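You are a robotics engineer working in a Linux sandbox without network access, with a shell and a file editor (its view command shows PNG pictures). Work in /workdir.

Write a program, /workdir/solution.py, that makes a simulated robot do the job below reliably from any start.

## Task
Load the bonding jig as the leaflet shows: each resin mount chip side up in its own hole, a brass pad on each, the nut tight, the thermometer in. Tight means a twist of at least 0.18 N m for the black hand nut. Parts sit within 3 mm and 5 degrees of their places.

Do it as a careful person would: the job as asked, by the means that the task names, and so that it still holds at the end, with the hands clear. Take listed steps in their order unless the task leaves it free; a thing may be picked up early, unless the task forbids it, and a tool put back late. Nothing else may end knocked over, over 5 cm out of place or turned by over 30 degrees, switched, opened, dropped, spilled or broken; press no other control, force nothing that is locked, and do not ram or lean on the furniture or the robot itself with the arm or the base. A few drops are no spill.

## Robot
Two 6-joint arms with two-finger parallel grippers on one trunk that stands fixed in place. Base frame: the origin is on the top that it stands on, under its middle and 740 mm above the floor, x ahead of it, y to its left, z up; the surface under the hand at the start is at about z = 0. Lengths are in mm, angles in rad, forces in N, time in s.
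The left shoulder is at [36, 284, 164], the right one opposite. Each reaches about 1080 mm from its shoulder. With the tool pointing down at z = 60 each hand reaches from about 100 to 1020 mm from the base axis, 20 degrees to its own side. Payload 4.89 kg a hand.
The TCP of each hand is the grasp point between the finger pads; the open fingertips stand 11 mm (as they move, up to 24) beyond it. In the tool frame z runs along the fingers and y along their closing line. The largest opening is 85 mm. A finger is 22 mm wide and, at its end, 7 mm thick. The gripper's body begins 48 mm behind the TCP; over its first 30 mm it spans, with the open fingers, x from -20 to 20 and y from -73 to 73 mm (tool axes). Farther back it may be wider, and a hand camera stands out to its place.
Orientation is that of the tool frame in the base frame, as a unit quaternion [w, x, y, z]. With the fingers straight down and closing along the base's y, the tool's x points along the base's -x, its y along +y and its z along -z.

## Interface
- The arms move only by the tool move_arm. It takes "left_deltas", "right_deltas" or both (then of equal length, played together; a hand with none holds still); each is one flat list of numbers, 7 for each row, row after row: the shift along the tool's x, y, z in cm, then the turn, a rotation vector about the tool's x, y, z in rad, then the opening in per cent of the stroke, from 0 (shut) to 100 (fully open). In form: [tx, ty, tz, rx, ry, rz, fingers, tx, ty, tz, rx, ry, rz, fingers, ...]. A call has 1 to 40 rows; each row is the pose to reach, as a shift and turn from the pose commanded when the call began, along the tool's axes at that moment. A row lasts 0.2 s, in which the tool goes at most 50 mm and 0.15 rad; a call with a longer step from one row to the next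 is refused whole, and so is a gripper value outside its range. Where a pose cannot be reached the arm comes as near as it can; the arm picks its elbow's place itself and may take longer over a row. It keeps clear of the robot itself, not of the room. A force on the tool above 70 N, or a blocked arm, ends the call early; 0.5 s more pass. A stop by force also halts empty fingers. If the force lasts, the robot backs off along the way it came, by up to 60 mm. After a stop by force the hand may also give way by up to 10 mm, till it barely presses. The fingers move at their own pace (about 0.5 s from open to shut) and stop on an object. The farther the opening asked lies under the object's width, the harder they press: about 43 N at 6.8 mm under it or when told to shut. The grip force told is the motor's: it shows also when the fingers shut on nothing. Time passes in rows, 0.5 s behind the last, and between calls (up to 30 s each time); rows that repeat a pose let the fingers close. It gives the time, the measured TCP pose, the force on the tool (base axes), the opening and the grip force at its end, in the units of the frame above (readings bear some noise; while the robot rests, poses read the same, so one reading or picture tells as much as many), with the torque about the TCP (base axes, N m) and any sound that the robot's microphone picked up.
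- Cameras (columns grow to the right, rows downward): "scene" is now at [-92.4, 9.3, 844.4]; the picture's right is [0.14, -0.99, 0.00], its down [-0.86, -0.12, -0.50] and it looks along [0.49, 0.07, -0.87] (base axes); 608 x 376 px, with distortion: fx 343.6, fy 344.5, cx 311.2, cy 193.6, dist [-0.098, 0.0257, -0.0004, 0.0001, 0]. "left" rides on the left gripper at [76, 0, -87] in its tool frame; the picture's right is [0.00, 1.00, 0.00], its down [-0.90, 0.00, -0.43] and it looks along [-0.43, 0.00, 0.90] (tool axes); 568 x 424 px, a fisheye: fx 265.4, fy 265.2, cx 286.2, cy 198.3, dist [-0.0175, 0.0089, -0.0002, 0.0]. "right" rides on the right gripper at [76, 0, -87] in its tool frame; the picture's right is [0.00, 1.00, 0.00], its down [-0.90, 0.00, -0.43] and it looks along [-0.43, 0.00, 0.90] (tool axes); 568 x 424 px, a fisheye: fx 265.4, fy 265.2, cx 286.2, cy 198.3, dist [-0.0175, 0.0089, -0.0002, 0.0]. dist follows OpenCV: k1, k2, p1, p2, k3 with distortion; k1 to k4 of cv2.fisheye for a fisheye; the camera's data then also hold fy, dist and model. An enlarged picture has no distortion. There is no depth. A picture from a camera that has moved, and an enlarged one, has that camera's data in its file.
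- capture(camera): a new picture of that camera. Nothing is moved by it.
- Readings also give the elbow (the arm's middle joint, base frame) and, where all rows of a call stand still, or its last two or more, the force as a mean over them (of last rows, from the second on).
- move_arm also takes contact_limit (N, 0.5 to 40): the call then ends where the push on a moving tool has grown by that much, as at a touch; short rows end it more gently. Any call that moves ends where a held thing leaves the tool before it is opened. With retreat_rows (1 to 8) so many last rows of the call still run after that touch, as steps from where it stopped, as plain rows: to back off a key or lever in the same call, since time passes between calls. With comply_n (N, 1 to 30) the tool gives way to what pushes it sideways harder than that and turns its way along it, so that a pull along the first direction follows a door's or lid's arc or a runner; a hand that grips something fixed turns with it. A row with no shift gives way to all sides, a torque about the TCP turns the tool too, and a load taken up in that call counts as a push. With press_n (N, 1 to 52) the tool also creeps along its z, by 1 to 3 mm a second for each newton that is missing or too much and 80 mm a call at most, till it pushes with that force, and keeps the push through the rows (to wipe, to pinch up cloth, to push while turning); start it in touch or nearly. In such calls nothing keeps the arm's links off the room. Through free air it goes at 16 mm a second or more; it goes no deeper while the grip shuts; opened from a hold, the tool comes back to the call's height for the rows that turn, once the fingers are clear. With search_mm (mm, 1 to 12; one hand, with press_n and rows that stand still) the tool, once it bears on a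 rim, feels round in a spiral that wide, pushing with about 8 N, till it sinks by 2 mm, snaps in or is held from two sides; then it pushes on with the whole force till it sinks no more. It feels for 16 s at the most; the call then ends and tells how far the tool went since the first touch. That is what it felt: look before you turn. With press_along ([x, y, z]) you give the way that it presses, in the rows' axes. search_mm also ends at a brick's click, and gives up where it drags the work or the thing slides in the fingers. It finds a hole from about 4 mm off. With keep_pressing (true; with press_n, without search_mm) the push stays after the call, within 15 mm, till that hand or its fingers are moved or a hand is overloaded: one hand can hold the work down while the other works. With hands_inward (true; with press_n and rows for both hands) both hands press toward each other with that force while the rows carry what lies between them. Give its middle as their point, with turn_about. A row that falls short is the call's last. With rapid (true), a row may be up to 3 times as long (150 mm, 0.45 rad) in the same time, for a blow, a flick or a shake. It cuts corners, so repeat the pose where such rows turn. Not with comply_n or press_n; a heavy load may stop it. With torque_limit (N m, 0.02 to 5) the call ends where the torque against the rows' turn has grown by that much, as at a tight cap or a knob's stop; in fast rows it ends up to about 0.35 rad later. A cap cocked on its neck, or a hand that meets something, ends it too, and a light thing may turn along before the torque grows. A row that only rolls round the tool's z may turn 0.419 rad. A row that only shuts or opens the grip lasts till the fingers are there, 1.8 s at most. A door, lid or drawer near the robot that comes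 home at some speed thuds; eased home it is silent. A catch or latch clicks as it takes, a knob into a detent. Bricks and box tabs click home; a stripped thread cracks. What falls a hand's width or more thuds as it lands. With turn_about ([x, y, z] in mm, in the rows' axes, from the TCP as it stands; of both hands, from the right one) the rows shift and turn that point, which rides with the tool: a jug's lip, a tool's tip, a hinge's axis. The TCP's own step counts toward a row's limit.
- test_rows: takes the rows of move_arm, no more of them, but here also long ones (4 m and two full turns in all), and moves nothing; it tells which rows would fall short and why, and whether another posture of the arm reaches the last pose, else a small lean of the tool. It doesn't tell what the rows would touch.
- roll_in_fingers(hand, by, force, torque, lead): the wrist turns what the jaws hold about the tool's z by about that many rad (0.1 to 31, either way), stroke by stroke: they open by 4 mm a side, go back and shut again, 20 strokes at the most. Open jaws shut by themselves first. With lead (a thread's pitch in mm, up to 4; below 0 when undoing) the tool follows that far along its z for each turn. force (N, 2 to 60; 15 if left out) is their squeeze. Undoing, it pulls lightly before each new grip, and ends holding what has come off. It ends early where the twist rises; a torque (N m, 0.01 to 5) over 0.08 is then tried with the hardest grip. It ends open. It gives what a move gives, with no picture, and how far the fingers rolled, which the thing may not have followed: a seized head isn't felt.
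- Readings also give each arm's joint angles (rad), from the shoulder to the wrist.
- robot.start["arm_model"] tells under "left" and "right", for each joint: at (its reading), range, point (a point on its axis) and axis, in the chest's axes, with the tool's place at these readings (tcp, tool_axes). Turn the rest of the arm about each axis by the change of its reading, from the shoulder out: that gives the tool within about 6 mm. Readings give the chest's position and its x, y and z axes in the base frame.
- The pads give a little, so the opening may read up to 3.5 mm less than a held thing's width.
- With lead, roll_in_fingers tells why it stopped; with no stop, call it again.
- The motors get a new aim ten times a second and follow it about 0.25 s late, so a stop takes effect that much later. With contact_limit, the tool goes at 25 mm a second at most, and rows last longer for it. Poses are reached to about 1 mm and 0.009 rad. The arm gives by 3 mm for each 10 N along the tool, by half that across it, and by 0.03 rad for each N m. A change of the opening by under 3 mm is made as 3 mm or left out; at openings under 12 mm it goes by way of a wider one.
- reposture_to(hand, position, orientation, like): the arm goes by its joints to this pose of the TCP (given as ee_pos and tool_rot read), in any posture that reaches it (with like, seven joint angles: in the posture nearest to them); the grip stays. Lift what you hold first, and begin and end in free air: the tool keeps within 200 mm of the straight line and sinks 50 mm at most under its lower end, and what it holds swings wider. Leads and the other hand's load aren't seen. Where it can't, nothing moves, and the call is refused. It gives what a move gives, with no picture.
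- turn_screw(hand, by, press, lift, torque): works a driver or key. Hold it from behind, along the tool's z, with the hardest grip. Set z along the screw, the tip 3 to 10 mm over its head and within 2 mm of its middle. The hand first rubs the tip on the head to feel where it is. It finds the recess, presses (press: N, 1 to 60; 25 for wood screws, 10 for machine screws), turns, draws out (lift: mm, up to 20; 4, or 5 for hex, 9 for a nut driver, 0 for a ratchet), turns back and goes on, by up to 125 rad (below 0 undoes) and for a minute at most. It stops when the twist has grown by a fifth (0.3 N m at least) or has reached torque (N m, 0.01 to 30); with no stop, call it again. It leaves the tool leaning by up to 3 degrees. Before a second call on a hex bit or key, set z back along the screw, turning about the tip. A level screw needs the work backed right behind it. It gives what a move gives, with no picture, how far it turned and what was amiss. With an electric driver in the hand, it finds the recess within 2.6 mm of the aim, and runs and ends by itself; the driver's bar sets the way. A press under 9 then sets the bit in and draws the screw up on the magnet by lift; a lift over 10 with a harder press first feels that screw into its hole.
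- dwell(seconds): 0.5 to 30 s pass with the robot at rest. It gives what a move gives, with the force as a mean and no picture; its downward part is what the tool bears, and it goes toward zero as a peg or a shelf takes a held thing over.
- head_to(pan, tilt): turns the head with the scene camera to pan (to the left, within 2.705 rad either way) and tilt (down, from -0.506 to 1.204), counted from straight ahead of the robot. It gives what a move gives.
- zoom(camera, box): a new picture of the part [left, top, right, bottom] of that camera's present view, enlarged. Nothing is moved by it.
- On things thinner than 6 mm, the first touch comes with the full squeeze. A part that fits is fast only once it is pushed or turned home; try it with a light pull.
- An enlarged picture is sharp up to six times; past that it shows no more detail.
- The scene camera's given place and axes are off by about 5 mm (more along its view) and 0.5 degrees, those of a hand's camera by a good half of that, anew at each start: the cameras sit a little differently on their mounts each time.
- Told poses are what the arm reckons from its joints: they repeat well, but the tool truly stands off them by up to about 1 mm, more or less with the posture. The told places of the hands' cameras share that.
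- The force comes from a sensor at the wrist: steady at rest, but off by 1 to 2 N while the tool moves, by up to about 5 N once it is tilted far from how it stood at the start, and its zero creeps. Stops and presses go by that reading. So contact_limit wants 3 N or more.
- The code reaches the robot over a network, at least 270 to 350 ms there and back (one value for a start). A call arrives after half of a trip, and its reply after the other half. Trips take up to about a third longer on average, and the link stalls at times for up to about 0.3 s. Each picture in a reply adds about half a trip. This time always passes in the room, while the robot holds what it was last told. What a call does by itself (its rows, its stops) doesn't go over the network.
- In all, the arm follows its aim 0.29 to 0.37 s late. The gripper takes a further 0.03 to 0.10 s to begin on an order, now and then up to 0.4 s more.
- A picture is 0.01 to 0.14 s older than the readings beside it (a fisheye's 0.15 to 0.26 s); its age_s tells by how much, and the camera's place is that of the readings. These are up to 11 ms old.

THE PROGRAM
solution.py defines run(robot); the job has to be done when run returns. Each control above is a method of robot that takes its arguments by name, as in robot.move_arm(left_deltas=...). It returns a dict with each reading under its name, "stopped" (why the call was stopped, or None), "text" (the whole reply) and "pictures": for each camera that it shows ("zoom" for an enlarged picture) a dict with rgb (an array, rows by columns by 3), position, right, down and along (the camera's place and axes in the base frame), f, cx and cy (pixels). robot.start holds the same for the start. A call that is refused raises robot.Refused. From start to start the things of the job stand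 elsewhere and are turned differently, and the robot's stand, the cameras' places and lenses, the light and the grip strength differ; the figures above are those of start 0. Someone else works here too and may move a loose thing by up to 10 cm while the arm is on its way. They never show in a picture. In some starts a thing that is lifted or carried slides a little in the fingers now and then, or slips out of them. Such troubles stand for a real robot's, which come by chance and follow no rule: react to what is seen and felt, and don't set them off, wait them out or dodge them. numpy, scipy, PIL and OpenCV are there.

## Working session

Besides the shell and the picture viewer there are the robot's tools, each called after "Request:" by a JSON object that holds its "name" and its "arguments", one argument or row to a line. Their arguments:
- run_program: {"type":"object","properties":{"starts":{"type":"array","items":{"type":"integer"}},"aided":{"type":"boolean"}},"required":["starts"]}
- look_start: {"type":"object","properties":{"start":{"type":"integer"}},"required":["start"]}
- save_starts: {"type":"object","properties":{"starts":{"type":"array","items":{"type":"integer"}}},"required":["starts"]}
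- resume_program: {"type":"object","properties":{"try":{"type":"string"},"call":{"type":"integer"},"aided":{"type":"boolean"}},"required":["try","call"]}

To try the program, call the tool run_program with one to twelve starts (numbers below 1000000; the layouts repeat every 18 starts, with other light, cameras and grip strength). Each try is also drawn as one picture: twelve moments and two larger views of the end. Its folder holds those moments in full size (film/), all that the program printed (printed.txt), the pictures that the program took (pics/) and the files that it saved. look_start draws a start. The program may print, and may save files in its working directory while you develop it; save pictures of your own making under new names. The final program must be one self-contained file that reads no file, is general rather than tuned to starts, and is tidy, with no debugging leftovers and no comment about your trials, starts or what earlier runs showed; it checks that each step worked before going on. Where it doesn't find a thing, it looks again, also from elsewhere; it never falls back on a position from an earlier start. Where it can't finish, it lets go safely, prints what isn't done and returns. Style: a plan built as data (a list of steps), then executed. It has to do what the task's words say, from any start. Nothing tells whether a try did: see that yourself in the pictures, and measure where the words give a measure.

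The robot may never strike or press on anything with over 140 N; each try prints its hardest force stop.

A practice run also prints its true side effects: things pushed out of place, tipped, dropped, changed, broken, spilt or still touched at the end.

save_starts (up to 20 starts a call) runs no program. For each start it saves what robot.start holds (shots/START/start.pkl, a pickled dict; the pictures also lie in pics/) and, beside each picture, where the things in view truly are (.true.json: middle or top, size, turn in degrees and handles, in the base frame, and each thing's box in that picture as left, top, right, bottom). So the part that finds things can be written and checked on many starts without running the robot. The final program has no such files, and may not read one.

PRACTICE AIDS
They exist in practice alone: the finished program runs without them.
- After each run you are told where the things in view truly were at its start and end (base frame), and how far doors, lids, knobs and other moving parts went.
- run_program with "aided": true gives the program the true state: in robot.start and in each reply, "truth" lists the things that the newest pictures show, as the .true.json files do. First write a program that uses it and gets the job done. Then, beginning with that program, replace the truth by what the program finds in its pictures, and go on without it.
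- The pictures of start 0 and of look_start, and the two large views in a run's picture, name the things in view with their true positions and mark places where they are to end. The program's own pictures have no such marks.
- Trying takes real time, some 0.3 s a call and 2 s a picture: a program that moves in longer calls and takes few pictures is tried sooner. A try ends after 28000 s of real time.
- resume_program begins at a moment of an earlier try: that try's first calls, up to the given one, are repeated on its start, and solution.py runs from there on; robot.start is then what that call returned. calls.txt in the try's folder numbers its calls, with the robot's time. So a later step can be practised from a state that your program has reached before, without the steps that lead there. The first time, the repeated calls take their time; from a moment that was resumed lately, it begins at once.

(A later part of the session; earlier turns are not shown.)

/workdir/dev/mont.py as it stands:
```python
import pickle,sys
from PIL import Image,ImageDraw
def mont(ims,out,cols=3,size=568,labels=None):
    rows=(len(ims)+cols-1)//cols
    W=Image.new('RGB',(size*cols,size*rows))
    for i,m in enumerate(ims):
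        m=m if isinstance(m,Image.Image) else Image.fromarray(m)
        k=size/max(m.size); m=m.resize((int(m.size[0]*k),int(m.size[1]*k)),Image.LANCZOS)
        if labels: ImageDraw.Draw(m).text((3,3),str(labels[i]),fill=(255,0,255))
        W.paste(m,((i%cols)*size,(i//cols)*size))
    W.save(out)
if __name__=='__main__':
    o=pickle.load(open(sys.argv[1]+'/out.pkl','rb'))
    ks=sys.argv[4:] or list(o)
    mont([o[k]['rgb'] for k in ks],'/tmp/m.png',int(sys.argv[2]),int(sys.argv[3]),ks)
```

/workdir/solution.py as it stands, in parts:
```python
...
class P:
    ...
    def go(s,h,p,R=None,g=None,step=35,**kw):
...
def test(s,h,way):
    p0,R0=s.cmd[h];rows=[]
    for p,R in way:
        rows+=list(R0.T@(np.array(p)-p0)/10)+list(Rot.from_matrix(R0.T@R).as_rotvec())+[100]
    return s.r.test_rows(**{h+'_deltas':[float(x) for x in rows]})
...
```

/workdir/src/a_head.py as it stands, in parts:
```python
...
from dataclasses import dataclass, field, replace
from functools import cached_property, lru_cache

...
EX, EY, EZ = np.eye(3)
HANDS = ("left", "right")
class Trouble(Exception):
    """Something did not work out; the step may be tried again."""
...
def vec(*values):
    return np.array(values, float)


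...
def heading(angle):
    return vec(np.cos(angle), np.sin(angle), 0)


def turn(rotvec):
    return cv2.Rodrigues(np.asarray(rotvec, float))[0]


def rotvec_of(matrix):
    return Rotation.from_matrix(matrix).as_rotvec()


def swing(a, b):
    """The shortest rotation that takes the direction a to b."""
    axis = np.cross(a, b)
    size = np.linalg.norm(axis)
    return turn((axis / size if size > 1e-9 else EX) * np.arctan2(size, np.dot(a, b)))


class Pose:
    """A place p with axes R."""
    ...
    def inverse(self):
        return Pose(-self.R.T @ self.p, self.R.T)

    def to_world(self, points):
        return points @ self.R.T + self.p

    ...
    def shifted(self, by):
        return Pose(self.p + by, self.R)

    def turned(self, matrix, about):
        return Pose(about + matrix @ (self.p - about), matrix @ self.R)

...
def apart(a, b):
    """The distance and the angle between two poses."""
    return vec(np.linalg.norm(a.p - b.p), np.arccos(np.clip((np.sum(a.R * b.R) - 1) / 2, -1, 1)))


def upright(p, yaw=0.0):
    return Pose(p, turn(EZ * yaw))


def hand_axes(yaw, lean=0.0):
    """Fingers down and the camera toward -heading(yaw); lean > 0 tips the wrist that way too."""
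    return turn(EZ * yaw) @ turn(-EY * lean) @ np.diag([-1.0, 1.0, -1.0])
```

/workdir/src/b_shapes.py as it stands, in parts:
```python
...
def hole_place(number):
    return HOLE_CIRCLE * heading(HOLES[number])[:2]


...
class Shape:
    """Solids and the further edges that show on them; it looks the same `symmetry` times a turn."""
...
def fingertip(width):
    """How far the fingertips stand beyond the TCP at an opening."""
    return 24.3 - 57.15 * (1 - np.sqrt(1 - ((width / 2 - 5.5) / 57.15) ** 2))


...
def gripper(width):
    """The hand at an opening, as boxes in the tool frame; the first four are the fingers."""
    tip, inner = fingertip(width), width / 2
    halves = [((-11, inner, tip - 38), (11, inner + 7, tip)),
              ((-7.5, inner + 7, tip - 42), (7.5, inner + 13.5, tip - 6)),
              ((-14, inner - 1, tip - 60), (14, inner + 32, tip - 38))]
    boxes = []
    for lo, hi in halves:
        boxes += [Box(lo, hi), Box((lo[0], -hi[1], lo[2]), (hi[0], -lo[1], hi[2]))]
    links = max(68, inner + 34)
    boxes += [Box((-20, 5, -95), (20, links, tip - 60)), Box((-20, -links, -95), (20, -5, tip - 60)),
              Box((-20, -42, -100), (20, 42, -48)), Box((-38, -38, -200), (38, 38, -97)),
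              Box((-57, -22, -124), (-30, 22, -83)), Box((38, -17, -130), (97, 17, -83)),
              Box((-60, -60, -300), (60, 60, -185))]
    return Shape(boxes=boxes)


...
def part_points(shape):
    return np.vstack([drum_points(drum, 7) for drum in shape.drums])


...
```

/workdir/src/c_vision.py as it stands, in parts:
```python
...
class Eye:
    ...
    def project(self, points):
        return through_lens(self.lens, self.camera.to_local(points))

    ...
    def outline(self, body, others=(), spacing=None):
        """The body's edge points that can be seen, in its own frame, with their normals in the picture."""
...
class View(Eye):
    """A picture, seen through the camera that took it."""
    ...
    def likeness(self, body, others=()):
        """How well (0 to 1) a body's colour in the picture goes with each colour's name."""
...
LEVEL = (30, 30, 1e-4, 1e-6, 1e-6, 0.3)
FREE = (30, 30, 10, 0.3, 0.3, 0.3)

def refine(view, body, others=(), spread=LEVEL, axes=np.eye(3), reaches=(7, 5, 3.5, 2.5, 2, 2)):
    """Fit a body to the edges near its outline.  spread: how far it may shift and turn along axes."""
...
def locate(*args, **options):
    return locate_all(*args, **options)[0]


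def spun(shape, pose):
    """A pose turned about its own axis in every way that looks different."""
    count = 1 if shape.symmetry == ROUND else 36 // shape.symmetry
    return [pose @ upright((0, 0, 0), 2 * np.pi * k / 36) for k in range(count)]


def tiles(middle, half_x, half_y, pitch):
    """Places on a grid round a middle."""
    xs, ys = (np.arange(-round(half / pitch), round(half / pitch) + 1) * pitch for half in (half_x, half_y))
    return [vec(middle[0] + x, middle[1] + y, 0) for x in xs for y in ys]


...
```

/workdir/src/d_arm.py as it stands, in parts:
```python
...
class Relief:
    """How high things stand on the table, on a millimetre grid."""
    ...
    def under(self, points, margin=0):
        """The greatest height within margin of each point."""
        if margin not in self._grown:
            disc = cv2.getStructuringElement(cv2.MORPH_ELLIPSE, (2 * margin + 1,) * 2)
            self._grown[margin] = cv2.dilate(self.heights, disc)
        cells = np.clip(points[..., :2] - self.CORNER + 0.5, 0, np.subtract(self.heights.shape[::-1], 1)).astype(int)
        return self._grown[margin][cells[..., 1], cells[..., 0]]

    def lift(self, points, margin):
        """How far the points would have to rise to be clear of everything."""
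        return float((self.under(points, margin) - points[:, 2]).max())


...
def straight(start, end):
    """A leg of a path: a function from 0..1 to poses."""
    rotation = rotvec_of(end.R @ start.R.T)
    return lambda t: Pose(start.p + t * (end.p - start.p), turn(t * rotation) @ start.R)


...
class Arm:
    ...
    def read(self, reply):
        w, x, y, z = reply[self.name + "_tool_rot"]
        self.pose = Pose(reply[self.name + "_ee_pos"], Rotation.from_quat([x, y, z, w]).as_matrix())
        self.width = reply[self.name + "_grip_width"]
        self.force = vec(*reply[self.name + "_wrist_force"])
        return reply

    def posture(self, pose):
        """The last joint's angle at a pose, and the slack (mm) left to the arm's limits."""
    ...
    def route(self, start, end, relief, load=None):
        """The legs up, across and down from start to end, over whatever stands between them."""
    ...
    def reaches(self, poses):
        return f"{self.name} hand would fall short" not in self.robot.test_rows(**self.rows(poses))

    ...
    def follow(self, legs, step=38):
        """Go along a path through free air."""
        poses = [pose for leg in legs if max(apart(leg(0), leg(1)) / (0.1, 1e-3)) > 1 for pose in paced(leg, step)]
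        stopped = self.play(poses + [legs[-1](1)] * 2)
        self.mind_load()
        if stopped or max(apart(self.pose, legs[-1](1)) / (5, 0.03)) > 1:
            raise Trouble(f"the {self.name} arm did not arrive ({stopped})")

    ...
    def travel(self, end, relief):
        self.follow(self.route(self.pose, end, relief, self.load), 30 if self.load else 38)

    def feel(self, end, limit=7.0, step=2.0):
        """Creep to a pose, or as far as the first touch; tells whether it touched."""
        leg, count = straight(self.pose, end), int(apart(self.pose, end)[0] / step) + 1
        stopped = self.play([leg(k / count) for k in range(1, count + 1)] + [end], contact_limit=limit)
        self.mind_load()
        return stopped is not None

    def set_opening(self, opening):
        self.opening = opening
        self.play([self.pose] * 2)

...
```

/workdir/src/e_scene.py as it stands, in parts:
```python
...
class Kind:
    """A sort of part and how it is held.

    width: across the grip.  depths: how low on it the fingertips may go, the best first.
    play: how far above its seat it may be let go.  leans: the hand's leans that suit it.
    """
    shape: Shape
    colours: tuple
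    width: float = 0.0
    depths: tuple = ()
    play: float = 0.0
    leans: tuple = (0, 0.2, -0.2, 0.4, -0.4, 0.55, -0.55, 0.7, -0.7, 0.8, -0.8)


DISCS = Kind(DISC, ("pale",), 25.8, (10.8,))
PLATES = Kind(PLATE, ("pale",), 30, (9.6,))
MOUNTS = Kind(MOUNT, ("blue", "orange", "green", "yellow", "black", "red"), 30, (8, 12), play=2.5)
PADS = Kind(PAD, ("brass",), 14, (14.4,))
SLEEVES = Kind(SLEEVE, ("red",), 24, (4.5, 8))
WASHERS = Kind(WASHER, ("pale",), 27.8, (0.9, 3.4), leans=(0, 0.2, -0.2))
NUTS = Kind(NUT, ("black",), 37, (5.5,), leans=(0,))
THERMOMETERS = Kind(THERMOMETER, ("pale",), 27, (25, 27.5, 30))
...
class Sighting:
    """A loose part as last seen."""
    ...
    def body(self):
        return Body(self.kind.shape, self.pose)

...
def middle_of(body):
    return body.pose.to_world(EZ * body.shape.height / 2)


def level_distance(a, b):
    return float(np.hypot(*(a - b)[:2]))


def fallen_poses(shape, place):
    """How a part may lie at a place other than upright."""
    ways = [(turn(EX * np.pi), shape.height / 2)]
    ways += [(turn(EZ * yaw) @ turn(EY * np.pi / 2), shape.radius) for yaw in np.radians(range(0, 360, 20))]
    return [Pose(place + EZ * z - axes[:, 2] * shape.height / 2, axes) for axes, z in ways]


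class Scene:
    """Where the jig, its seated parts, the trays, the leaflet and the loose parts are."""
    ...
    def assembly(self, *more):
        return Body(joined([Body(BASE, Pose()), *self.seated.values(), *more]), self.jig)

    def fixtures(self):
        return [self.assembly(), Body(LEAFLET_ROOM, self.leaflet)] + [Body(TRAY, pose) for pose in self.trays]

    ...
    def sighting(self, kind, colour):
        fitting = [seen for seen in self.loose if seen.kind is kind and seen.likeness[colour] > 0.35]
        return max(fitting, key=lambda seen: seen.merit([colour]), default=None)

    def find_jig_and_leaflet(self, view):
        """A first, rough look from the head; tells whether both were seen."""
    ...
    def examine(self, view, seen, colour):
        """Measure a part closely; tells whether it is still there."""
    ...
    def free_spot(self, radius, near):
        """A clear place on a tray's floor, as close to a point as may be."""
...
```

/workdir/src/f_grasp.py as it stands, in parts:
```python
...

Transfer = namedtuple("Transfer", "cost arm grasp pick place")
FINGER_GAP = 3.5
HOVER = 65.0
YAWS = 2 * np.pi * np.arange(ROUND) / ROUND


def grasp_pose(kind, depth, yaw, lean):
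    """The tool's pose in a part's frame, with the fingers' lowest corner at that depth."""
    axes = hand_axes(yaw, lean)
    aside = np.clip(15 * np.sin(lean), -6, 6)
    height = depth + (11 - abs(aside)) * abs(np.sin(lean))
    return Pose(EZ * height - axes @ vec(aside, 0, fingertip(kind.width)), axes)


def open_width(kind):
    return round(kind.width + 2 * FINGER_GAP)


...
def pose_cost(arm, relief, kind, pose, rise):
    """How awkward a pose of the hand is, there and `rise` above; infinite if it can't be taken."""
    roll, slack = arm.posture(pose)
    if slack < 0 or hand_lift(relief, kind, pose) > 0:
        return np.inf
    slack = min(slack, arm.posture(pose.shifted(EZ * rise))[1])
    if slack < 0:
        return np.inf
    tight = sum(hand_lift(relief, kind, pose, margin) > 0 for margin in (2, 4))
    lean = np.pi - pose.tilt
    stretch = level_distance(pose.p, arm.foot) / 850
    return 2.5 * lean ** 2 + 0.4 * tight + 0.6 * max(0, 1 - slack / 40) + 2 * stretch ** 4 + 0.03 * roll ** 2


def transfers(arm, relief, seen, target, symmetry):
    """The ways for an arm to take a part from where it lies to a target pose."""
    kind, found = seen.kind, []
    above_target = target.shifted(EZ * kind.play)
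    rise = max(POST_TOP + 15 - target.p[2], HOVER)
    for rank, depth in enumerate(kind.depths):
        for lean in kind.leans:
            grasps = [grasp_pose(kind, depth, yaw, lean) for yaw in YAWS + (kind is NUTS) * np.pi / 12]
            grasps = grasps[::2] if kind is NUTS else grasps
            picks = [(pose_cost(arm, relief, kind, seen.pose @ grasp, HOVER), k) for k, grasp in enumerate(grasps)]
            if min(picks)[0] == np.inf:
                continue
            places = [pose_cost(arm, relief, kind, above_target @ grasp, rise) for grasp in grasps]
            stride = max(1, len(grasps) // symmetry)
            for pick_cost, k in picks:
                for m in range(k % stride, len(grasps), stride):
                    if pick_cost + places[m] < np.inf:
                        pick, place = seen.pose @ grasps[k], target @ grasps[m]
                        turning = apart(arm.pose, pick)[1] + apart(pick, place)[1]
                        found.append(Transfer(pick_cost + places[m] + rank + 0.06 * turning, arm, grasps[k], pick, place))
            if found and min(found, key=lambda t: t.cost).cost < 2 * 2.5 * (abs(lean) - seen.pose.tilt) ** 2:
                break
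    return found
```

```bash
cd /workdir; python - <<'E'
s=open('src/f_grasp.py').read()
s=s[:s.index('def transfers(')]+'''def transfers(arms, relief, seen, target, symmetry):
    """The ways to take a part from where it lies to a target pose, roughly the best first."""
    kind, waiting = seen.kind, []
    rise = max(POST_TOP + 15 - target.p[2], HOVER)
    stride = max(1, len(kind.yaws) // symmetry)
    holds = sorted((rank + LEAN_COST * sum((abs(lean) - pose.tilt) ** 2 for pose in (seen.pose, target)), rank, lean)
                   for rank in range(len(kind.depths)) for lean in kind.leans)
    for (_, rank, lean), next_least in zip(holds, [hold[0] for hold in holds[1:]] + [np.inf]):
        grasps = [grasp_pose(kind, kind.depths[rank], yaw, lean) for yaw in kind.yaws]
        for arm in arms:
            picks = [pose_cost(arm, relief, kind, seen.pose @ grasp, HOVER) for grasp in grasps]
            if min(picks) == np.inf:
                continue
            places = [pose_cost(arm, relief, kind, (target @ g).shifted(EZ * kind.play), rise) for g in grasps]
            for k in np.flatnonzero(np.isfinite(picks)):
                pick = seen.pose @ grasps[k]
                cost, m = min((places[m] + 0.06 * apart(pick, target @ grasps[m])[1], m)
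                              for m in range(k % stride, len(grasps), stride))
                cost += picks[k] + rank + 0.06 * apart(arm.pose, pick)[1] + 0.3 * (arm is not arms[0])
                if cost < np.inf:
                    waiting.append(Transfer(cost, arm, rank, pick, target @ grasps[m]))
        waiting.sort(key=lambda transfer: transfer.cost)
        while waiting and waiting[0].cost <= next_least + 0.8:
            yield waiting.pop(0)
'''
s=s.replace('"cost arm grasp pick place"','"cost arm rank pick place"').replace("YAWS = 2 * np.pi * np.arange(ROUND) / ROUND\n","LEAN_COST = 2.5\n").replace("return 2.5 * lean ** 2","return LEAN_COST * lean ** 2")
open('src/f_grasp.py','w').write(s)
s=open('src/e_scene.py').read()
s=s.replace('''play: how far above its seat it may be let go.  leans: the hand's leans that suit it.''','''play: how far above its seat it may be let go.  leans, yaws: the hand's that suit it.''')
s=s.replace('''0.8, -0.8)
''','''0.8, -0.8)
    yaws: tuple = tuple(np.radians(range(0, 360, 360 // ROUND)))
''')
s=s.replace("leans=(0,))","leans=(0,), yaws=tuple(np.radians(range(15, 360, 30))))")
open('src/e_scene.py','w').write(s)
s=open('src/c_vision.py').read()
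s=s.replace('''FREE = (30''','''STANDING = (30, 30, 5, 1e-6, 1e-6, 0.3)
LYING = (30, 30, 2, 0.15, 0.15, 0.3)
FREE = (30''')
open('src/c_vision.py','w').write(s)
E
cat > src/g_job.py <<'E'


# ---------------------------------------------------------------------------------------------
# The job

@dataclass(eq=False)
class Step:
    """A part and its seat in the jig's frame.  rests_on: the earlier step whose part guides it there."""
    name: str
    kind: Kind
    colour: str
    seat: tuple
    rests_on: str = None
    screwed: bool = False


MOUNT_COLOURS = MOUNTS.colours
PLAN = [
    Step("locating disc", DISCS, "pale", (0, 0, BASE_TOP)),
    *[Step(f"{colour} mount", MOUNTS, colour, (*hole_place(k), BASE_TOP), "locating disc")
      for k, colour in enumerate(MOUNT_COLOURS)],
    *[Step(f"pad on the {colour} mount", PADS, "brass", (*hole_place(k), 37), f"{colour} mount")
      for k, colour in enumerate(MOUNT_COLOURS)],
    Step("pressure plate", PLATES, "pale", (0, 0, 50)),
    Step("buffer sleeve", SLEEVES, "red", (0, 0, 72)),
    Step("washer", WASHERS, "pale", (0, 0, 88)),
    Step("hand nut", NUTS, "black", (0, 0, 93), screwed=True),
    Step("thermometer", THERMOMETERS, "pale", (*WELL_AT, 21.4)),
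]
TRIES = 6
TIGHT = 0.3
JIG_SPREAD = (30, 30, 1.5, 0.003, 0.003, 0.3)


class Job:
    def __init__(self, robot):
        self.robot = robot
        self.scene = Scene()
        self.arms = [Arm(robot, name) for name in HANDS]

    # -- Getting ready

    def prepare(self):
        for arm in self.arms:
            arm.go(Pose((*arm.pose.p[:2], max(arm.pose.p[2], 420)), arm.pose.R))
        for arm in self.arms:
            arm.follow([arm.arc(arm.pose, self.parking(arm))])
        pan, tilt = self.robot.start["head pan, tilt"]
        for look in (None, (0, 1.05), (0.4, 1.0), (-0.4, 1.0)):
            if look:
                self.robot.head_to(pan=look[0], tilt=look[1])
            if self.scene.find_jig_and_leaflet(View(self.robot.capture(camera="scene")["pictures"]["scene"])):
                break
        else:
            raise Trouble("the jig and its leaflet were not found")
        for arm in self.arms[::-1]:
            self.take_turn(arm)
            self.calibrate(arm)
            self.survey(self.scene.jig.p + arm.side * 255 * EY)

    @staticmethod
    def parking(arm):
        return Pose(arm.foot * (1, 1, 0) + (500, 50 * arm.side, 440), hand_axes(0))

    def take_turn(self, arm):
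        """Make this the working arm, with the other one out of its way."""
        self.arms.sort(key=lambda other: other is not arm)
        self.park(self.arms[1])

    def park(self, arm):
        if apart(arm.pose, self.parking(arm))[0] > 20:
            arm.travel(self.parking(arm), self.scene.relief())

    def calibrate(self, arm):
        """Learn how the hand's camera sits, from the bare base seen from three sides."""
        scene = self.scene
        for _ in range(3):
            views = []
            for yaw in (-2.1, 0, 2.1):
                pose = Pose(scene.jig.p + 205 * EZ + 20 * heading(yaw), hand_axes(yaw - 0.6 * arm.side))
                pose = Pose(scene.jig.p + 205 * EZ, pose.R)
                arm.travel(pose, scene.relief())
                if not views:
                    self.find_jig(arm, quarters=4)
                views.append(arm.look(scene.jig.p + 30 * EZ, 130))
            error, jig = calibrate(views, scene.jig)
            fits = [refine(view, Body(BASE, jig), spread=JIG_SPREAD) for view in views]
            note("calibrated", arm.name, error.p, rotvec_of(error.R) * 1000, jig.p, jig.yaw, [(round(f.quality, 2), f.pose.p - jig.p) for f in fits])  # dbg
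            if all(fit.quality > 0.5 and apart(fit.pose, jig)[0] < 1.5 for fit in fits):
                arm.mount_error, scene.jig = error, jig
                return
        raise Trouble(f"the {arm.name} camera could not be calibrated")

    # -- Looking

    def find_jig(self, arm, quarters=1):
        """Find the jig in a wide picture, wherever it has been pushed."""
        scene = self.scene
        view, shape = arm.look(scene.jig.p, 300), scene.assembly().shape
        guesses = [upright(p, scene.jig.yaw + yaw) for p in tiles(scene.jig.p, 110, 110, 55) for yaw in (-0.2, -0.1, 0, 0.1, 0.2)]
        rough = locate(view, shape, guesses, 40, spread=STANDING).pose
        fit = max((refine(view, Body(shape, rough @ upright((0, 0, 0), k * np.pi / 2)), spread=STANDING)
                   for k in range(quarters)), key=lambda fit: fit.quality)
        note("find_jig", fit.pose.p, fit.pose.yaw, fit.quality)  # dbg
        show("findjig", view, [Body(shape, fit.pose)])  # dbg
        if fit.quality < 0.35:
            raise Trouble("the jig was not found")
        scene.jig = upright(fit.pose.p * (1, 1, 0), fit.pose.yaw)

    def vantage(self, arm, relief, start, body):
        """The pose near start from which the camera sees most of a body."""
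        def worth(pose):
            if arm.posture(pose)[1] < 0 or relief.lift(pose.to_world(points), 12) > -10:
                return -np.inf
            return np.log(len(arm.eye(pose).outline(body, spacing=6)[0]) + 1) - 0.004 * apart(pose, start)[0]

        points = arm.points(arm.load)
        shifts = [0 * EX] + [r * heading(a) for r in (60, 120) for a in np.arange(8) * np.pi / 4]
        return max((start.shifted(shift) for shift in shifts), key=worth)

    def measure_jig(self, arm, hand_in_jig):
        """Look at the jig from near a pose given in its frame, till it is seen where it is thought to be."""
        scene = self.scene
        for _ in range(4):
            relief, jig = scene.relief(), scene.assembly()
            arm.travel(self.vantage(arm, relief, scene.jig @ hand_in_jig, jig), relief)
            view = arm.look(scene.jig.p + 35 * EZ, 125)
            fit = locate(view, jig.shape, [jig.pose], 10, spread=JIG_SPREAD)
            note("jig", fit.pose.p, fit.pose.yaw, rotvec_of(swing(EZ, fit.pose.axis)) * 1000, fit.quality, fit.count)  # dbg
            show("jig", view, [Body(jig.shape, fit.pose)])  # dbg
            if fit.quality < 0.42:
                self.find_jig(arm)
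                continue
            scene.jig = upright(fit.pose.p * (1, 1, 0), fit.pose.yaw)
            if level_distance(fit.pose.p, jig.pose.p) < 5:
                return view, fit.pose
        raise Trouble("the jig could not be measured")

    def measure_load(self, arm):
        """See how the part really sits in the fingers."""
        shape, believed = arm.load.shape, arm.pose @ arm.load.pose
        view = arm.look(middle_of(Body(shape, believed)), 1.1 * shape.radius + 22)
        view.blockers.pop()
        x, y, z = arm.pose.R.T
        pinch = arm.pose.p + z * (fingertip(arm.width) - 5)
        guesses = [believed.turned(turn(y * angle), pinch) for angle in (0, -0.12, 0.12, -0.3, 0.3)]
        fit = locate(view, shape, guesses, 9, spread=(4, 1, 4, 0.02, 0.2, 0.05), axes=arm.pose.R, plane=(x, z))
        change = arm.pose.inverse() @ fit.pose
        note("load", change.p - arm.load.pose.p, np.degrees(rotvec_of(change.R @ arm.load.pose.R.T)), fit.quality, fit.count, arm.width)  # dbg
        show("load", view, [Body(shape, fit.pose)])  # dbg
        if fit.quality < 0.35:
            raise Trouble("the part in the fingers could not be made out")
        arm.load = Body(shape, change)

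    def survey(self, middle, fallen=None):
        """Look down on the table round a point."""
        relief = self.scene.relief()
        options = [(abs(yaw) + lean + level_distance(middle, arm.foot) / 200, arm,
                    Pose(middle * (1, 1, 0) + 20 * heading(yaw) + 290 * EZ, hand_axes(yaw, lean)))
                   for arm in self.arms for yaw in np.arange(-5, 7) * np.pi / 6 for lean in (0, 0.3)]
        for _, arm, pose in sorted(options, key=lambda option: option[0]):
            if arm.posture(pose)[1] > 0 and relief.lift(pose.to_world(arm.points()), 12) < -10:
                self.take_turn(arm)
                arm.travel(pose, relief)
                self.scene.survey(arm.look(middle, 230), middle, fallen)
                note("survey", middle, [(s.kind.colours[0] if len(s.kind.colours) < 2 else max(s.likeness, key=s.likeness.get), round(s.kind.shape.radius), s.pose.p.round(), round(s.quality, 2)) for s in self.scene.loose])  # dbg
                return

    def seek(self, step, near=None):
        """The step's part as last seen; if there is none, look round for it."""
        jig = self.scene.jig.p
        side = 1 if step.kind in (DISCS, MOUNTS, THERMOMETERS) else -1
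        spots = [near] if near is not None else []
        spots += [jig + (x, y * side, 0) for x, y in ((0, 255), (30, 400), (-110, 130), (0, -255), (-110, -130), (30, -400))]
        while not (seen := self.scene.sighting(step.kind, step.colour)):
            if not spots:
                self.scene.mistaken.clear()
                raise Trouble("it was not found")
            self.survey(spots.pop(0), step.kind)
        return seen

    # -- Handling

    def choose(self, seen, target, symmetry):
        """The best transfer that the robot itself says it can carry out."""
        relief = self.scene.relief(seen)
        for transfer in islice(transfers(self.arms, relief, seen, target, symmetry), 30):
            _, arm, _, pick, place = transfer
            self.take_turn(arm)
            over_pick, over_place = pick.shifted(EZ * HOVER), place.shifted(EZ * HOVER)
            try:
                legs = [*arm.route(arm.pose, over_pick, relief), straight(over_pick, pick),
                        *arm.route(pick, over_place, relief), straight(over_place, place)]
            except Trouble:
                continue
            counts = (1, 12, 1, 1, 1, 12, 1, 1)
            if arm.reaches([leg(k / count) for leg, count in zip(legs, counts) for k in range(1, count + 1)]):
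                note("transfer", arm.name, "cost", transfer.cost, "rank", transfer.rank, "lean", np.pi - pick.tilt, np.pi - place.tilt, "roll", arm.posture(pick), arm.posture(place))  # dbg
                return transfer
            note("unreachable", arm.name, transfer.cost)  # dbg
        return None

    def plan_transfer(self, step, seen):
        """How to bring a part to its seat or, where that can't be done in one go, to a better place first."""
        scene, shape = self.scene, seen.kind.shape
        direct = self.choose(seen, scene.jig @ Pose(step.seat), shape.symmetry)
        if direct and not (seen.kind is WASHERS and direct.rank):
            return direct, None
        spot = scene.free_spot(shape.radius, (seen.middle + scene.jig.p) / 2 if not direct else seen.middle)
        rest = upright(spot) if seen.pose.tilt < 2.2 else fallen_poses(shape, spot)[1]
        aside = self.choose(seen, rest, ROUND)
        if not aside:
            raise Trouble("no way to take hold of it")
        return aside, rest

    def approach(self, step):
        """Bring a hand over the step's part, with the part freshly measured."""
        scene, near = self.scene, None
        for _ in range(5):
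            seen = self.seek(step, near)
            transfer, _ = self.plan_transfer(step, seen)
            arm, near = transfer.arm, seen.middle
            arm.travel(transfer.pick.shifted(EZ * HOVER), scene.relief())
            if scene.examine(arm.look(near, seen.kind.shape.radius + 30), seen, step.colour):
                return seen
            scene.loose.remove(seen)
            scene.mistaken.append(seen)
        raise Trouble("it was not where it seemed to be")

    def pick(self, transfer, seen):
        arm, kind, pose = transfer.arm, seen.kind, transfer.pick
        arm.opening = open_width(kind)
        arm.travel(pose.shifted(EZ * HOVER), self.scene.relief())
        arm.go(pose.shifted(EZ * (kind.shape.height - kind.depths[transfer.rank] + 8)))
        if kind is WASHERS:
            arm.feel(pose.shifted(3 * EZ), step=5)
            touched = arm.feel(pose.shifted(-4 * EZ), limit=5, step=1)
            note("floor", touched, arm.pose.p - pose.p)  # dbg
            if touched:
                arm.go(arm.pose.shifted(EZ * (fingertip(kind.width) - fingertip(arm.width) + 0.5)))
        elif arm.feel(pose, step=5):
            raise Trouble("the fingers met something")
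        if apart(arm.pose, pose)[0] > 2.5:
            raise Trouble("the fingers met something")
        arm.set_opening(0)
        note("grip", arm.width, arm.pose.p - pose.p, arm.force)  # dbg
        if not kind.width - 5 < arm.width < kind.width + 2.5:
            raise Trouble("the fingers did not get hold of it")
        held = arm.pose.inverse() @ seen.pose
        arm.load = Body(kind.shape, held.shifted(-EY * (held.to_world(EZ * kind.depths[0])[1])))
        self.scene.loose.remove(seen)

    def hand_for(self, arm, target, planned):
        """The hand's pose that brings its load to a target, as near to the planned one as its symmetry allows."""
        period = 2 * np.pi / arm.load.shape.symmetry
        spin = (target.inverse() @ planned @ arm.load.pose).yaw
        if arm.load.shape.symmetry < NUT.symmetry:
            spin = round(spin / period) * period
        return target @ upright((0, 0, 0), spin) @ arm.load.pose.inverse()

    def set_in(self, step, arm, place):
        """Carry the load to the jig and lower it into its seat."""
        scene, shape = self.scene, step.kind.shape
        place = scene.jig.inverse() @ place
        for attempt in range(3):
            view, jig = self.measure_jig(arm, place.shifted(EZ * (POST_TOP + 15 - step.seat[2])))
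            self.measure_load(arm)
            seat = upright(jig.to_world(vec(*step.seat)), jig.yaw)
            if step.rests_on:
                guide = scene.seated[step.rests_on]
                others = [Body(body.shape, jig @ body.pose) for body in (Body(BASE, Pose()), *scene.seated.values()) if body is not guide]
                fit = refine(view, Body(guide.shape, jig @ guide.pose), others, (0.7, 0.7, 1e-4, 1e-6, 1e-6, 0.01))
                centre = vec(*step.seat) if guide.shape is DISC else vec(0, 0, step.seat[2])
                guided = fit.pose.to_world(centre - EZ * BASE_TOP)
                note("guide", guided - seat.p, fit.quality, fit.count)  # dbg
                seat = upright(guided, jig.yaw) if fit.quality > 0.4 else seat
            relief = scene.relief()
            entry = POST_TOP - step.seat[2] if step.screwed else relief.lift(seat.to_world(part_points(shape)), 4)
            goal = self.hand_for(arm, seat, scene.jig @ place)
            arm.travel(goal.shifted(EZ * (entry + 25)), relief)
            arm.go(goal.shifted(EZ * (entry + 4)))
            note("above", arm.pose.p - goal.p - EZ * (entry + 4), "entry", entry, arm.force)  # dbg
            if step.screwed:
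                arm.feel(goal.shifted(EZ * (entry - 6)), step=1.2)
                note("nut at", arm.pose.p - goal.p - EZ * entry, arm.force)  # dbg
                return self.screw(arm, goal)
            touched = arm.feel(goal.shifted(-2.5 * EZ))
            gap = (arm.pose.p - goal.p)[2]
            note("lowered", touched, arm.pose.p - goal.p, arm.force)  # dbg
            if gap < step.kind.play + 1.8:
                return
        raise Trouble("it did not go into its seat")

    def screw(self, arm, goal):
        arm.load = None
        for _ in range(8):
            reply = arm.read(self.robot.roll_in_fingers(hand=arm.name, by=31, force=15, torque=TIGHT, lead=THREAD_PITCH))
            note("roll", arm.pose.p - goal.p, {k: v for k, v in reply.items() if not k.startswith(("left", "right", "chest", "head", "text", "truth", "pictures"))})  # dbg
            if reply["stopped"]:
                break

    def let_go(self, arm, width):
        """Open the fingers and draw the hand up."""
        arm.load = None
        arm.set_opening(width)
        arm.go(arm.pose.shifted(45 * EZ))
        arm.opening = FULL_OPENING

    def set_aside(self, arm, kind, rest, planned):
        """Put the load down on a tray."""
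        goal = self.hand_for(arm, rest, planned)
        arm.travel(goal.shifted(15 * EZ), self.scene.relief())
        arm.feel(goal.shifted(-4 * EZ), limit=5)
        self.scene.loose.append(Sighting(kind, arm.pose @ arm.load.pose, 1.0, self.held_likeness))
        self.let_go(arm, open_width(kind))

    def check(self, step, arm):
        """See that the part sits in its seat, and note it there."""
        scene, shape = self.scene, step.kind.shape
        start = Pose((*arm.pose.p[:2], max(arm.pose.p[2], POST_TOP + 50)), arm.pose.R)
        scene.seated[step.name] = Body(shape, Pose(step.seat))
        try:
            view, jig = self.measure_jig(arm, scene.jig.inverse() @ start)
        finally:
            del scene.seated[step.name]
        others = [Body(scene.assembly().shape, jig)]
        seat = jig @ Pose(step.seat)
        fit = locate(view, shape, spun(shape, seat) if step.screwed else [seat], 2, others, (0.6, 0.6, 6, 0.15, 0.15, 0.1))
        found = jig.inverse() @ fit.pose
        note("check", found.p - step.seat, np.degrees(found.tilt), np.degrees(found.yaw), fit.quality, fit.count)  # dbg
        show("check", view, [Body(shape, fit.pose)], others)  # dbg
        scene.seated[step.name] = Body(shape, upright((*found.p[:2], step.seat[2]), found.yaw))

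    def attempt(self, step):
        seen = self.approach(step)
        transfer, rest = self.plan_transfer(step, seen)
        self.held_likeness = seen.likeness
        self.pick(transfer, seen)
        if rest:
            self.set_aside(transfer.arm, seen.kind, rest, transfer.place)
            return False
        self.set_in(step, transfer.arm, transfer.place)
        self.let_go(transfer.arm, open_width(step.kind) + 6 * step.screwed)
        self.check(step, transfer.arm)
        return True

    def carry_out(self, step):
        for _ in range(TRIES):
            note("==", step.name)  # dbg
            try:
                if self.attempt(step):
                    return
            except Trouble as trouble:
                print(f"{step.name}: {trouble}")
                raise
        raise Trouble(f"the {step.name} would not go in")


def run(robot):
    robot = Logged(robot)  # dbg
    job = Job(robot)
    try:
        job.prepare()
        for step in PLAN:
            job.carry_out(step)
    except Trouble as trouble:
        print(f"Stopped: {trouble}")
    for arm in job.arms:
        job.park(arm)
    finish()  # dbg
E
sed -i 's/^from functools import cached_property, lru_cache/from functools import cached_property, lru_cache\nfrom itertools import islice/' src/a_head.py
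cat > dev/debug.py <<'E'


import time as _time, pickle as _pickle, os as _os
_LOG = open("log.txt", "w")
_STATE = dict(n=0, t=0.0, t0=_time.time(), truth=None)


def _fmt(v):
    if isinstance(v, np.ndarray):
        return "[" + ",".join("%.2f" % x if abs(x - round(x)) > 1e-9 else "%d" % x for x in v.ravel()) + "]"
    if isinstance(v, (float, np.floating)):
        return "%.3f" % v
    if isinstance(v, (list, tuple)):
        return "(" + " ".join(_fmt(x) for x in v) + ")"
    return str(v)


def note(*a):
    _LOG.write("%4d %6.1f %4d " % (_STATE.get("calls", 0), _STATE["t"], _time.time() - _STATE["t0"]) + " ".join(_fmt(v) for v in a) + "\n")
    _LOG.flush()


def show(name, view, bodies, others=()):
    _STATE["n"] += 1
    im = view.rgb.copy()
    for b in bodies:
        for u in view.project(b.pose.to_world(view.outline(b, others)[0])):
            cv2.circle(im, (int(u[0] * 16), int(u[1] * 16)), 10, (0, 255, 0), -1, cv2.LINE_AA, 4)
    _os.makedirs("dbg", exist_ok=True)
    stem = "dbg/%03d_%s" % (_STATE["n"], name)
    cv2.imwrite(stem + ".jpg", im[..., ::-1], [cv2.IMWRITE_JPEG_QUALITY, 90])
    pack = lambda b: (dict(drums=[tuple(d) for d in b.shape.drums], rings=[tuple(d) for d in b.shape.rings], boxes=[tuple(d) for d in b.shape.boxes], loops=[tuple(d) for d in b.shape.loops], symmetry=b.shape.symmetry), b.pose.p, b.pose.R)
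    lens = {k: v for k, v in view.lens.items() if k != "rgb"}
    _pickle.dump(dict(lens=lens, png=cv2.imencode(".png", view.rgb)[1], camera=(view.camera.p, view.camera.R), blockers=[pack(b) for b in view.blockers], bodies=[pack(b) for b in bodies], others=[pack(b) for b in others]), open(stem + ".pkl", "wb"))
    note("      pic", stem)


class Logged:
    def __init__(self, robot):
        self._r, self.start, self.Refused = robot, robot.start, robot.Refused

    def __getattr__(self, name):
        def call(**kw):
            reply = getattr(self._r, name)(**kw)
            _STATE["calls"] = _STATE.get("calls", 0) + 1
            _STATE["t"] = reply.get("t", _STATE["t"])
            if reply.get("stopped") and "contact_limit" not in kw:
                note("   STOPPED", name, reply["stopped"])
            extra = {k: v for k, v in reply.items() if "sound" in k or "heard" in k}
            if extra:
                note("   SOUND", extra)
            if name == "test_rows" and "short" in reply["text"]:
                note("   ", reply["text"][-200:])
            return reply
        return call


def finish():
    note("finished")
E
cat > dev/build.py <<'E'
import glob,sys,re
final='final' in sys.argv
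parts=[open(f).read() for f in sorted(glob.glob('/workdir/src/*.py'))]
s=''.join(parts)
if final: s=''.join(l for l in s.splitlines(True) if not l.rstrip().endswith('# dbg'))
else:
    s+=open('/workdir/dev/debug.py').read()
    for a in sys.argv[1:]: s+='\n'+open(a).read()
compile(s,'solution.py','exec')
open('/workdir/solution.py','w').write(s);print(len(s.splitlines()),'lines')
E
cat > dev/lib.py <<'E'
import glob,pickle,sys,os
sys.path.insert(0,'/workdir/dev')
def note(*a): pass
def show(*a): pass
for _f in sorted(glob.glob('/workdir/src/*.py')):
    exec(compile(open(_f).read(),_f,'exec'))
from mont import mont
np.set_printoptions(precision=2,suppress=True,linewidth=200)
def draw(view,bodies,others=(),k=1,im=None,col=(0,255,0)):
    if im is None: im=cv2.resize(view.rgb,None,fx=k,fy=k,interpolation=cv2.INTER_CUBIC)
    for b in bodies:
        l,n=view.outline(b,[o for o in others if o is not b])
        for u in (view.project(b.pose.to_world(l))+.5)*k-.5:
            cv2.circle(im,(int(u[0]*16),int(u[1]*16)),12,col,-1,cv2.LINE_AA,4)
    return im
def load(path):
    d=pickle.load(open(path,'rb'))
    un=lambda b:Body(Shape([Drum(*x) for x in b[0]['drums']],[Ring(*x) for x in b[0]['rings']],[Box(*x) for x in b[0]['boxes']],[Loop(*x) for x in b[0]['loops']],b[0]['symmetry']),Pose(b[1],b[2]))
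    v=View(dict(d['lens'],rgb=cv2.imdecode(d['png'],1)),Pose(),[un(b) for b in d['blockers']]);v.camera=Pose(*d['camera'])
    return v,[un(b) for b in d['bodies']],[un(b) for b in d['others']]
E
cat > dev/t_plan.py <<'E'
exec(open('/workdir/dev/lib.py').read())
import time,json
class R: pass
ims=[]
for s in [int(a) for a in sys.argv[1:]]:
    r=R();r.start=pickle.load(open(f'shots/{s}/start.pkl','rb'));job=Job(r);sc=job.scene
    o=pickle.load(open(f'runs/006_start{s}/out.pkl','rb'))
    t0=time.time();ok=sc.find_jig_and_leaflet(View(o['scene']));print(s,ok,sc.jig.p,sc.leaflet.p,round(time.time()-t0,1))
    b=o['L']['tcp']-(20,270,290);sc.jig=upright(b*(1,1,0))
    for k,side in(('L',1),('R',-1)):
        c=o[k];v=View(c,Pose(),[Body(gripper(85),Pose(c['tcp'],c['R']))]);t0=time.time()
        sc.survey(v,sc.jig.p+side*255*EY)
        if k=='L' and not sc.sighting(THERMOMETERS,'pale'): sc.survey(v,sc.jig.p+side*255*EY,THERMOMETERS);print('fallen search')
        ims.append(draw(v,[x.body for x in sc.loose]+[Body(TRAY,t) for t in sc.trays]))
    print(len(sc.loose),len(sc.trays),round(time.time()-t0,1))
    for a in job.arms:a.pose=job.parking(a)
    line=''
    for step in PLAN:
        seen=sc.sighting(step.kind,step.colour)
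        if not seen: line+=f' | {step.name} MISSING';continue
        if seen.pose.tilt<.1: seen.pose=upright((*seen.pose.p[:2],Relief(sc.fixtures()).under(seen.pose.p)),seen.pose.yaw)
        t0=time.time();t=next(transfers(job.arms,sc.relief(seen),seen,sc.jig@Pose(step.seat),step.kind.shape.symmetry),None)
        if t: line+=f' | {step.name[:3]} q{seen.quality:.2f} {t.arm.name[0]} c{t.cost:.1f} r{t.rank} l{np.pi-t.pick.tilt:.2f}';job.arms.sort(key=lambda a:a is not t.arm);t.arm.pose=t.place
        else: line+=f' | {step.name} NONE {seen.pose.p}'
        sc.loose.remove(seen);sc.seated[step.name]=Body(step.kind.shape,Pose(step.seat))
    print(line,'left over',[(round(x.kind.shape.radius),x.pose.p,round(x.quality,2)) for x in sc.loose])
mont(ims,'/tmp/m.png',4,420)
E
time python dev/t_plan.py 1 3 4 7 9 13
```

```text
1 True [296.93 -29.45  -0.  ] [475.64 -51.49   0.  ] 1.8
19 2 5.5
 | loc q0.93 l c2.8 r0 l0.55 | blu q0.80 r c1.6 r0 l0.00 | ora q0.86 l c1.4 r0 l0.20 | gre q0.79 l c0.4 r0 l0.00 | yel q0.80 l c0.4 r0 l0.00 | bla q0.78 l c1.0 r0 l0.20 | red q0.68 l c0.6 r0 l0.20 | pad q0.89 r c0.5 r0 l0.00 | pad q0.86 r c0.7 r0 l0.00 | pad q0.85 l c2.0 r0 l0.00 | pad q0.85 l c0.9 r0 l0.00 | pad q0.84 r c1.0 r0 l0.20 | pad q0.80 r c0.6 r0 l0.20 | pre q0.82 r c0.5 r0 l0.20 | buf q0.89 r c0.4 r0 l0.00 | was q0.81 r c0.3 r0 l0.00 | han q0.86 r c0.5 r0 l0.00 | the q0.74 r c0.9 r0 l0.00 left over [(14, array([345.54, 160.41,   7.69]), 0.53)]
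3 True [345.63  62.21  -0.  ] [534.86  36.69  -0.  ] 2.2
18 2 5.4
 | loc q0.89 l c2.7 r0 l0.55 | blu q0.68 l c2.0 r0 l0.40 | ora q0.88 l c0.8 r0 l0.00 | gre q0.76 l c2.0 r0 l0.40 | yel q0.81 l c0.7 r0 l0.00 | bla q0.73 l c0.5 r0 l0.20 | red q0.71 l c0.8 r0 l0.20 | pad q0.91 l c0.5 r0 l0.00 | pad q0.89 r c0.7 r0 l0.00 | pad q0.86 r c0.6 r0 l0.00 | pad q0.85 r c1.0 r0 l0.00 | pad q0.85 r c0.5 r0 l0.00 | pad q0.67 r c0.4 r0 l0.00 | pre q0.85 r c0.8 r0 l0.20 | buf q0.96 r c0.5 r0 l0.00 | was q0.89 r c0.9 r0 l0.00 | han q0.83 r c0.5 r0 l0.00 | the q0.70 l c0.7 r0 l0.00 left over []
4 True [302.61 130.4   -0.  ] [483.22 129.85  -0.  ] 1.8
19 2 5.1
 | loc q0.92 l c2.5 r0 l0.55 | blu q0.78 r c3.1 r0 l0.00 | ora q0.87 l c1.3 r0 l0.20 | gre q0.81 l c0.5 r0 l0.20 | yel q0.80 l c1.3 r0 l0.20 | bla q0.76 l c0.8 r0 l0.20 | red q0.75 r c2.4 r0 l0.20 | pad q0.90 r c0.5 r0 l0.00 | pad q0.87 r c0.6 r0 l0.00 | pad q0.86 r c0.9 r0 l0.20 | pad q0.83 l c0.7 r0 l0.00 | pad q0.80 l c0.6 r0 l0.00 | pad q0.78 r c0.7 r0 l0.00 | pre q0.82 r c0.9 r0 l0.20 | buf q0.95 r c0.5 r0 l0.00 | was q0.72 r c0.6 r0 l0.00 | han q0.86 r c0.5 r0 l0.00 | the q0.73 l c0.5 r0 l0.00 left over [(8, array([315.29, -98.64,   7.79]), 0.68)]
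7 True [345.28 -37.53  -0.  ] [526.73 -22.53   0.  ] 1.8
19 2 5.5
 | loc q0.89 l c2.8 r0 l0.55 | blu q0.78 l c0.7 r0 l0.20 | ora q0.87 l c0.3 r0 l0.00 | gre q0.83 l c0.4 r0 l0.00 | yel q0.77 l c0.5 r0 l0.00 | bla q0.67 l c1.0 r0 l0.00 | red q0.69 l c0.8 r0 l0.20 | pad q0.84 r c1.0 r0 l0.20 | pad q0.82 r c0.3 r0 l0.00 | pad q0.78 r c1.1 r0 l0.20 | pad q0.77 r c0.7 r0 l0.00 | pad q0.69 r c0.3 r0 l0.00 | pad q0.66 r c0.4 r0 l0.00 | pre q0.78 r c0.5 r0 l0.20 | buf q0.85 r c0.3 r0 l0.00 | was q0.59 r c1.3 r1 l0.00 | han q0.81 r c0.3 r0 l0.00 | the q0.68 r c1.0 r0 l0.00 left over [(8, array([403.96, 131.17,   6.76]), 0.75)]
9 True [397.01 122.83   0.  ] [587.26  99.65   0.  ] 1.9
fallen search
22 2 5.2
 | loc q0.92 l c2.6 r0 l0.55 | blu q0.80 l c0.5 r0 l0.20 | ora q0.88 l c0.6 r0 l0.00 | gre q0.85 l c0.3 r0 l0.00 | yel q0.78 l c0.6 r0 l0.00 | bla q0.75 l c0.3 r0 l0.00 | red q0.73 l c0.5 r0 l0.20 | pad q0.92 l c0.5 r0 l0.00 | pad q0.85 l c0.9 r0 l0.00 | pad q0.85 l c0.6 r0 l0.00 | pad q0.77 r c1.2 r0 l0.00 | pad q0.77 r c0.8 r0 l0.00 | pad q0.65 r c0.6 r0 l0.00 | pre q0.82 r c1.1 r0 l0.20 | buf q0.93 r c0.9 r0 l0.00 | was q0.74 r c0.8 r0 l0.00 | han q0.83 r c0.8 r0 l0.00 | thermometer NONE [441.67 297.18  23.71] left over [(8, array([453.91, 279.18,   6.97]), 0.91), (14, array([485.57, 567.16,  -0.13]), 0.52), (14, array([401.23, 497.71,  19.95]), 0.54), (14, array([264.97, 189.22,  14.98]), 0.46)]
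13 True [346.05  23.53  -0.  ] [520.38  25.25  -0.  ] 1.9
21 2 5.2
 | loc q0.83 l c2.7 r0 l0.55 | blu q0.71 l c1.0 r0 l0.20 | ora q0.89 l c0.4 r0 l0.00 | gre q0.82 l c0.3 r0 l0.00 | yel q0.78 l c0.4 r0 l0.00 | bla q0.76 l c0.7 r0 l0.00 | red q0.75 l c0.7 r0 l0.20 | pad q0.83 r c0.6 r0 l0.00 | pad q0.80 r c0.4 r0 l0.00 | pad q0.77 r c0.5 r0 l0.00 | pad q0.76 r c0.7 r0 l0.00 | pad q0.80 r c0.7 r0 l0.20 | pad on the red mount MISSING | pre q0.81 r c0.6 r0 l0.20 | buf q0.87 r c0.4 r0 l0.00 | was q0.79 r c0.4 r0 l0.00 | han q0.82 r c0.4 r0 l0.00 | the q0.64 r c1.6 r0 l0.00 left over [(8, array([406.16, 181.31,   6.71]), 0.79), (14, array([ 530.  , -101.81,   20.55]), 0.55), (14, array([ 319.06, -313.82,    8.  ]), 0.5), (8, array([ 376.3 , -208.3 ,    7.89]), 0.73)]
real	1m42.748s
user	2m2.817s
sys	0m1.076s
```

```bash
cd /workdir; sed -i 's/Box((-20, 5, -95), (20, links, tip - 60)), Box((-20, -links, -95), (20, -5, tip - 60))/Box((-20, 12, -95), (20, links, tip - 60)), Box((-20, -links, -95), (20, -12, tip - 60))/' src/b_shapes.py
python dev/build.py
```

```text
1464 lines
```

Request:
{"name": "run_program", "arguments": {
  "starts": [0]
}}

```text
start 0: the program ran to its end; ended at 527 s after 270 calls; force stops 0; side effects: none; picture: runs/010_start0/film.png
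truly, at the start (base frame, mm): bonding jig base middle [390.0, 70.0, 58.0], turned -90.0 degrees; white locating disc middle [455.0, 355.0, 21.0], turned -90.0 degrees; red resin mount middle [275.0, 327.0, 18.0], turned 100.0 degrees; black resin mount middle [350.0, 395.0, 18.0], turned -90.0 degrees; yellow resin mount middle [287.0, 245.0, 18.0], turned -90.0 degrees; green resin mount middle [350.0, 245.0, 18.0], turned -90.0 degrees; orange resin mount middle [350.0, 320.0, 18.0], turned -90.0 degrees; blue resin mount middle [291.0, 421.0, 18.0], turned 77.0 degrees; brass pressure pad middle [354.0, -105.0, 23.0], turned -90.0 degrees; brass pressure pad middle [354.0, -180.0, 23.0], turned -90.0 degrees; brass pressure pad middle [354.0, -255.0, 23.0], turned -90.0 degrees; brass pressure pad middle [286.0, -105.0, 23.0], turned -90.0 degrees; brass pressure pad middle [268.0, -162.0, 23.0], turned -56.0 degrees; brass pressure pad middle [286.0, -255.0, 23.0], turned -90.0 degrees; pressure plate middle [465.0, -118.0, 19.0], turned -90.0 degrees; red buffer sleeve middle [505.0, -225.0, 16.0], turned -90.0 degrees
truly, at the end (base frame, mm): bonding jig base middle [390.0, 70.0, 58.0], turned -90.0 degrees; white locating disc middle [390.0, 71.0, 34.0], turned -90.0 degrees; red resin mount middle [390.0, 23.0, 31.0], turned 56.0 degrees; black resin mount middle [432.0, 47.0, 31.0], turned -122.0 degrees; yellow resin mount middle [432.0, 94.0, 31.0], turned -92.0 degrees; green resin mount middle [391.0, 118.0, 31.0], turned -116.0 degrees; orange resin mount middle [350.0, 95.0, 31.0], turned -89.0 degrees; blue resin mount middle [349.0, 47.0, 31.0], turned 2.0 degrees; brass pressure pad middle [431.0, 48.0, 53.0], turned -106.0 degrees; brass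 pressure pad middle [390.0, 23.0, 53.0], turned -59.0 degrees; brass pressure pad middle [433.0, 94.0, 53.0], turned -89.0 degrees; brass pressure pad middle [350.0, 95.0, 53.0], turned -90.0 degrees; brass pressure pad middle [349.0, 47.0, 53.0], turned -56.0 degrees; brass pressure pad middle [391.0, 118.0, 53.0], turned -56.0 degrees; pressure plate middle [464.0, -118.0, 19.0], turned -90.0 degrees; red buffer sleeve middle [505.0, -225.0, 16.0], turned -90.0 degrees
pressure plate: the part slipped out of the fingers
Stopped: the part slipped out of the fingers
```

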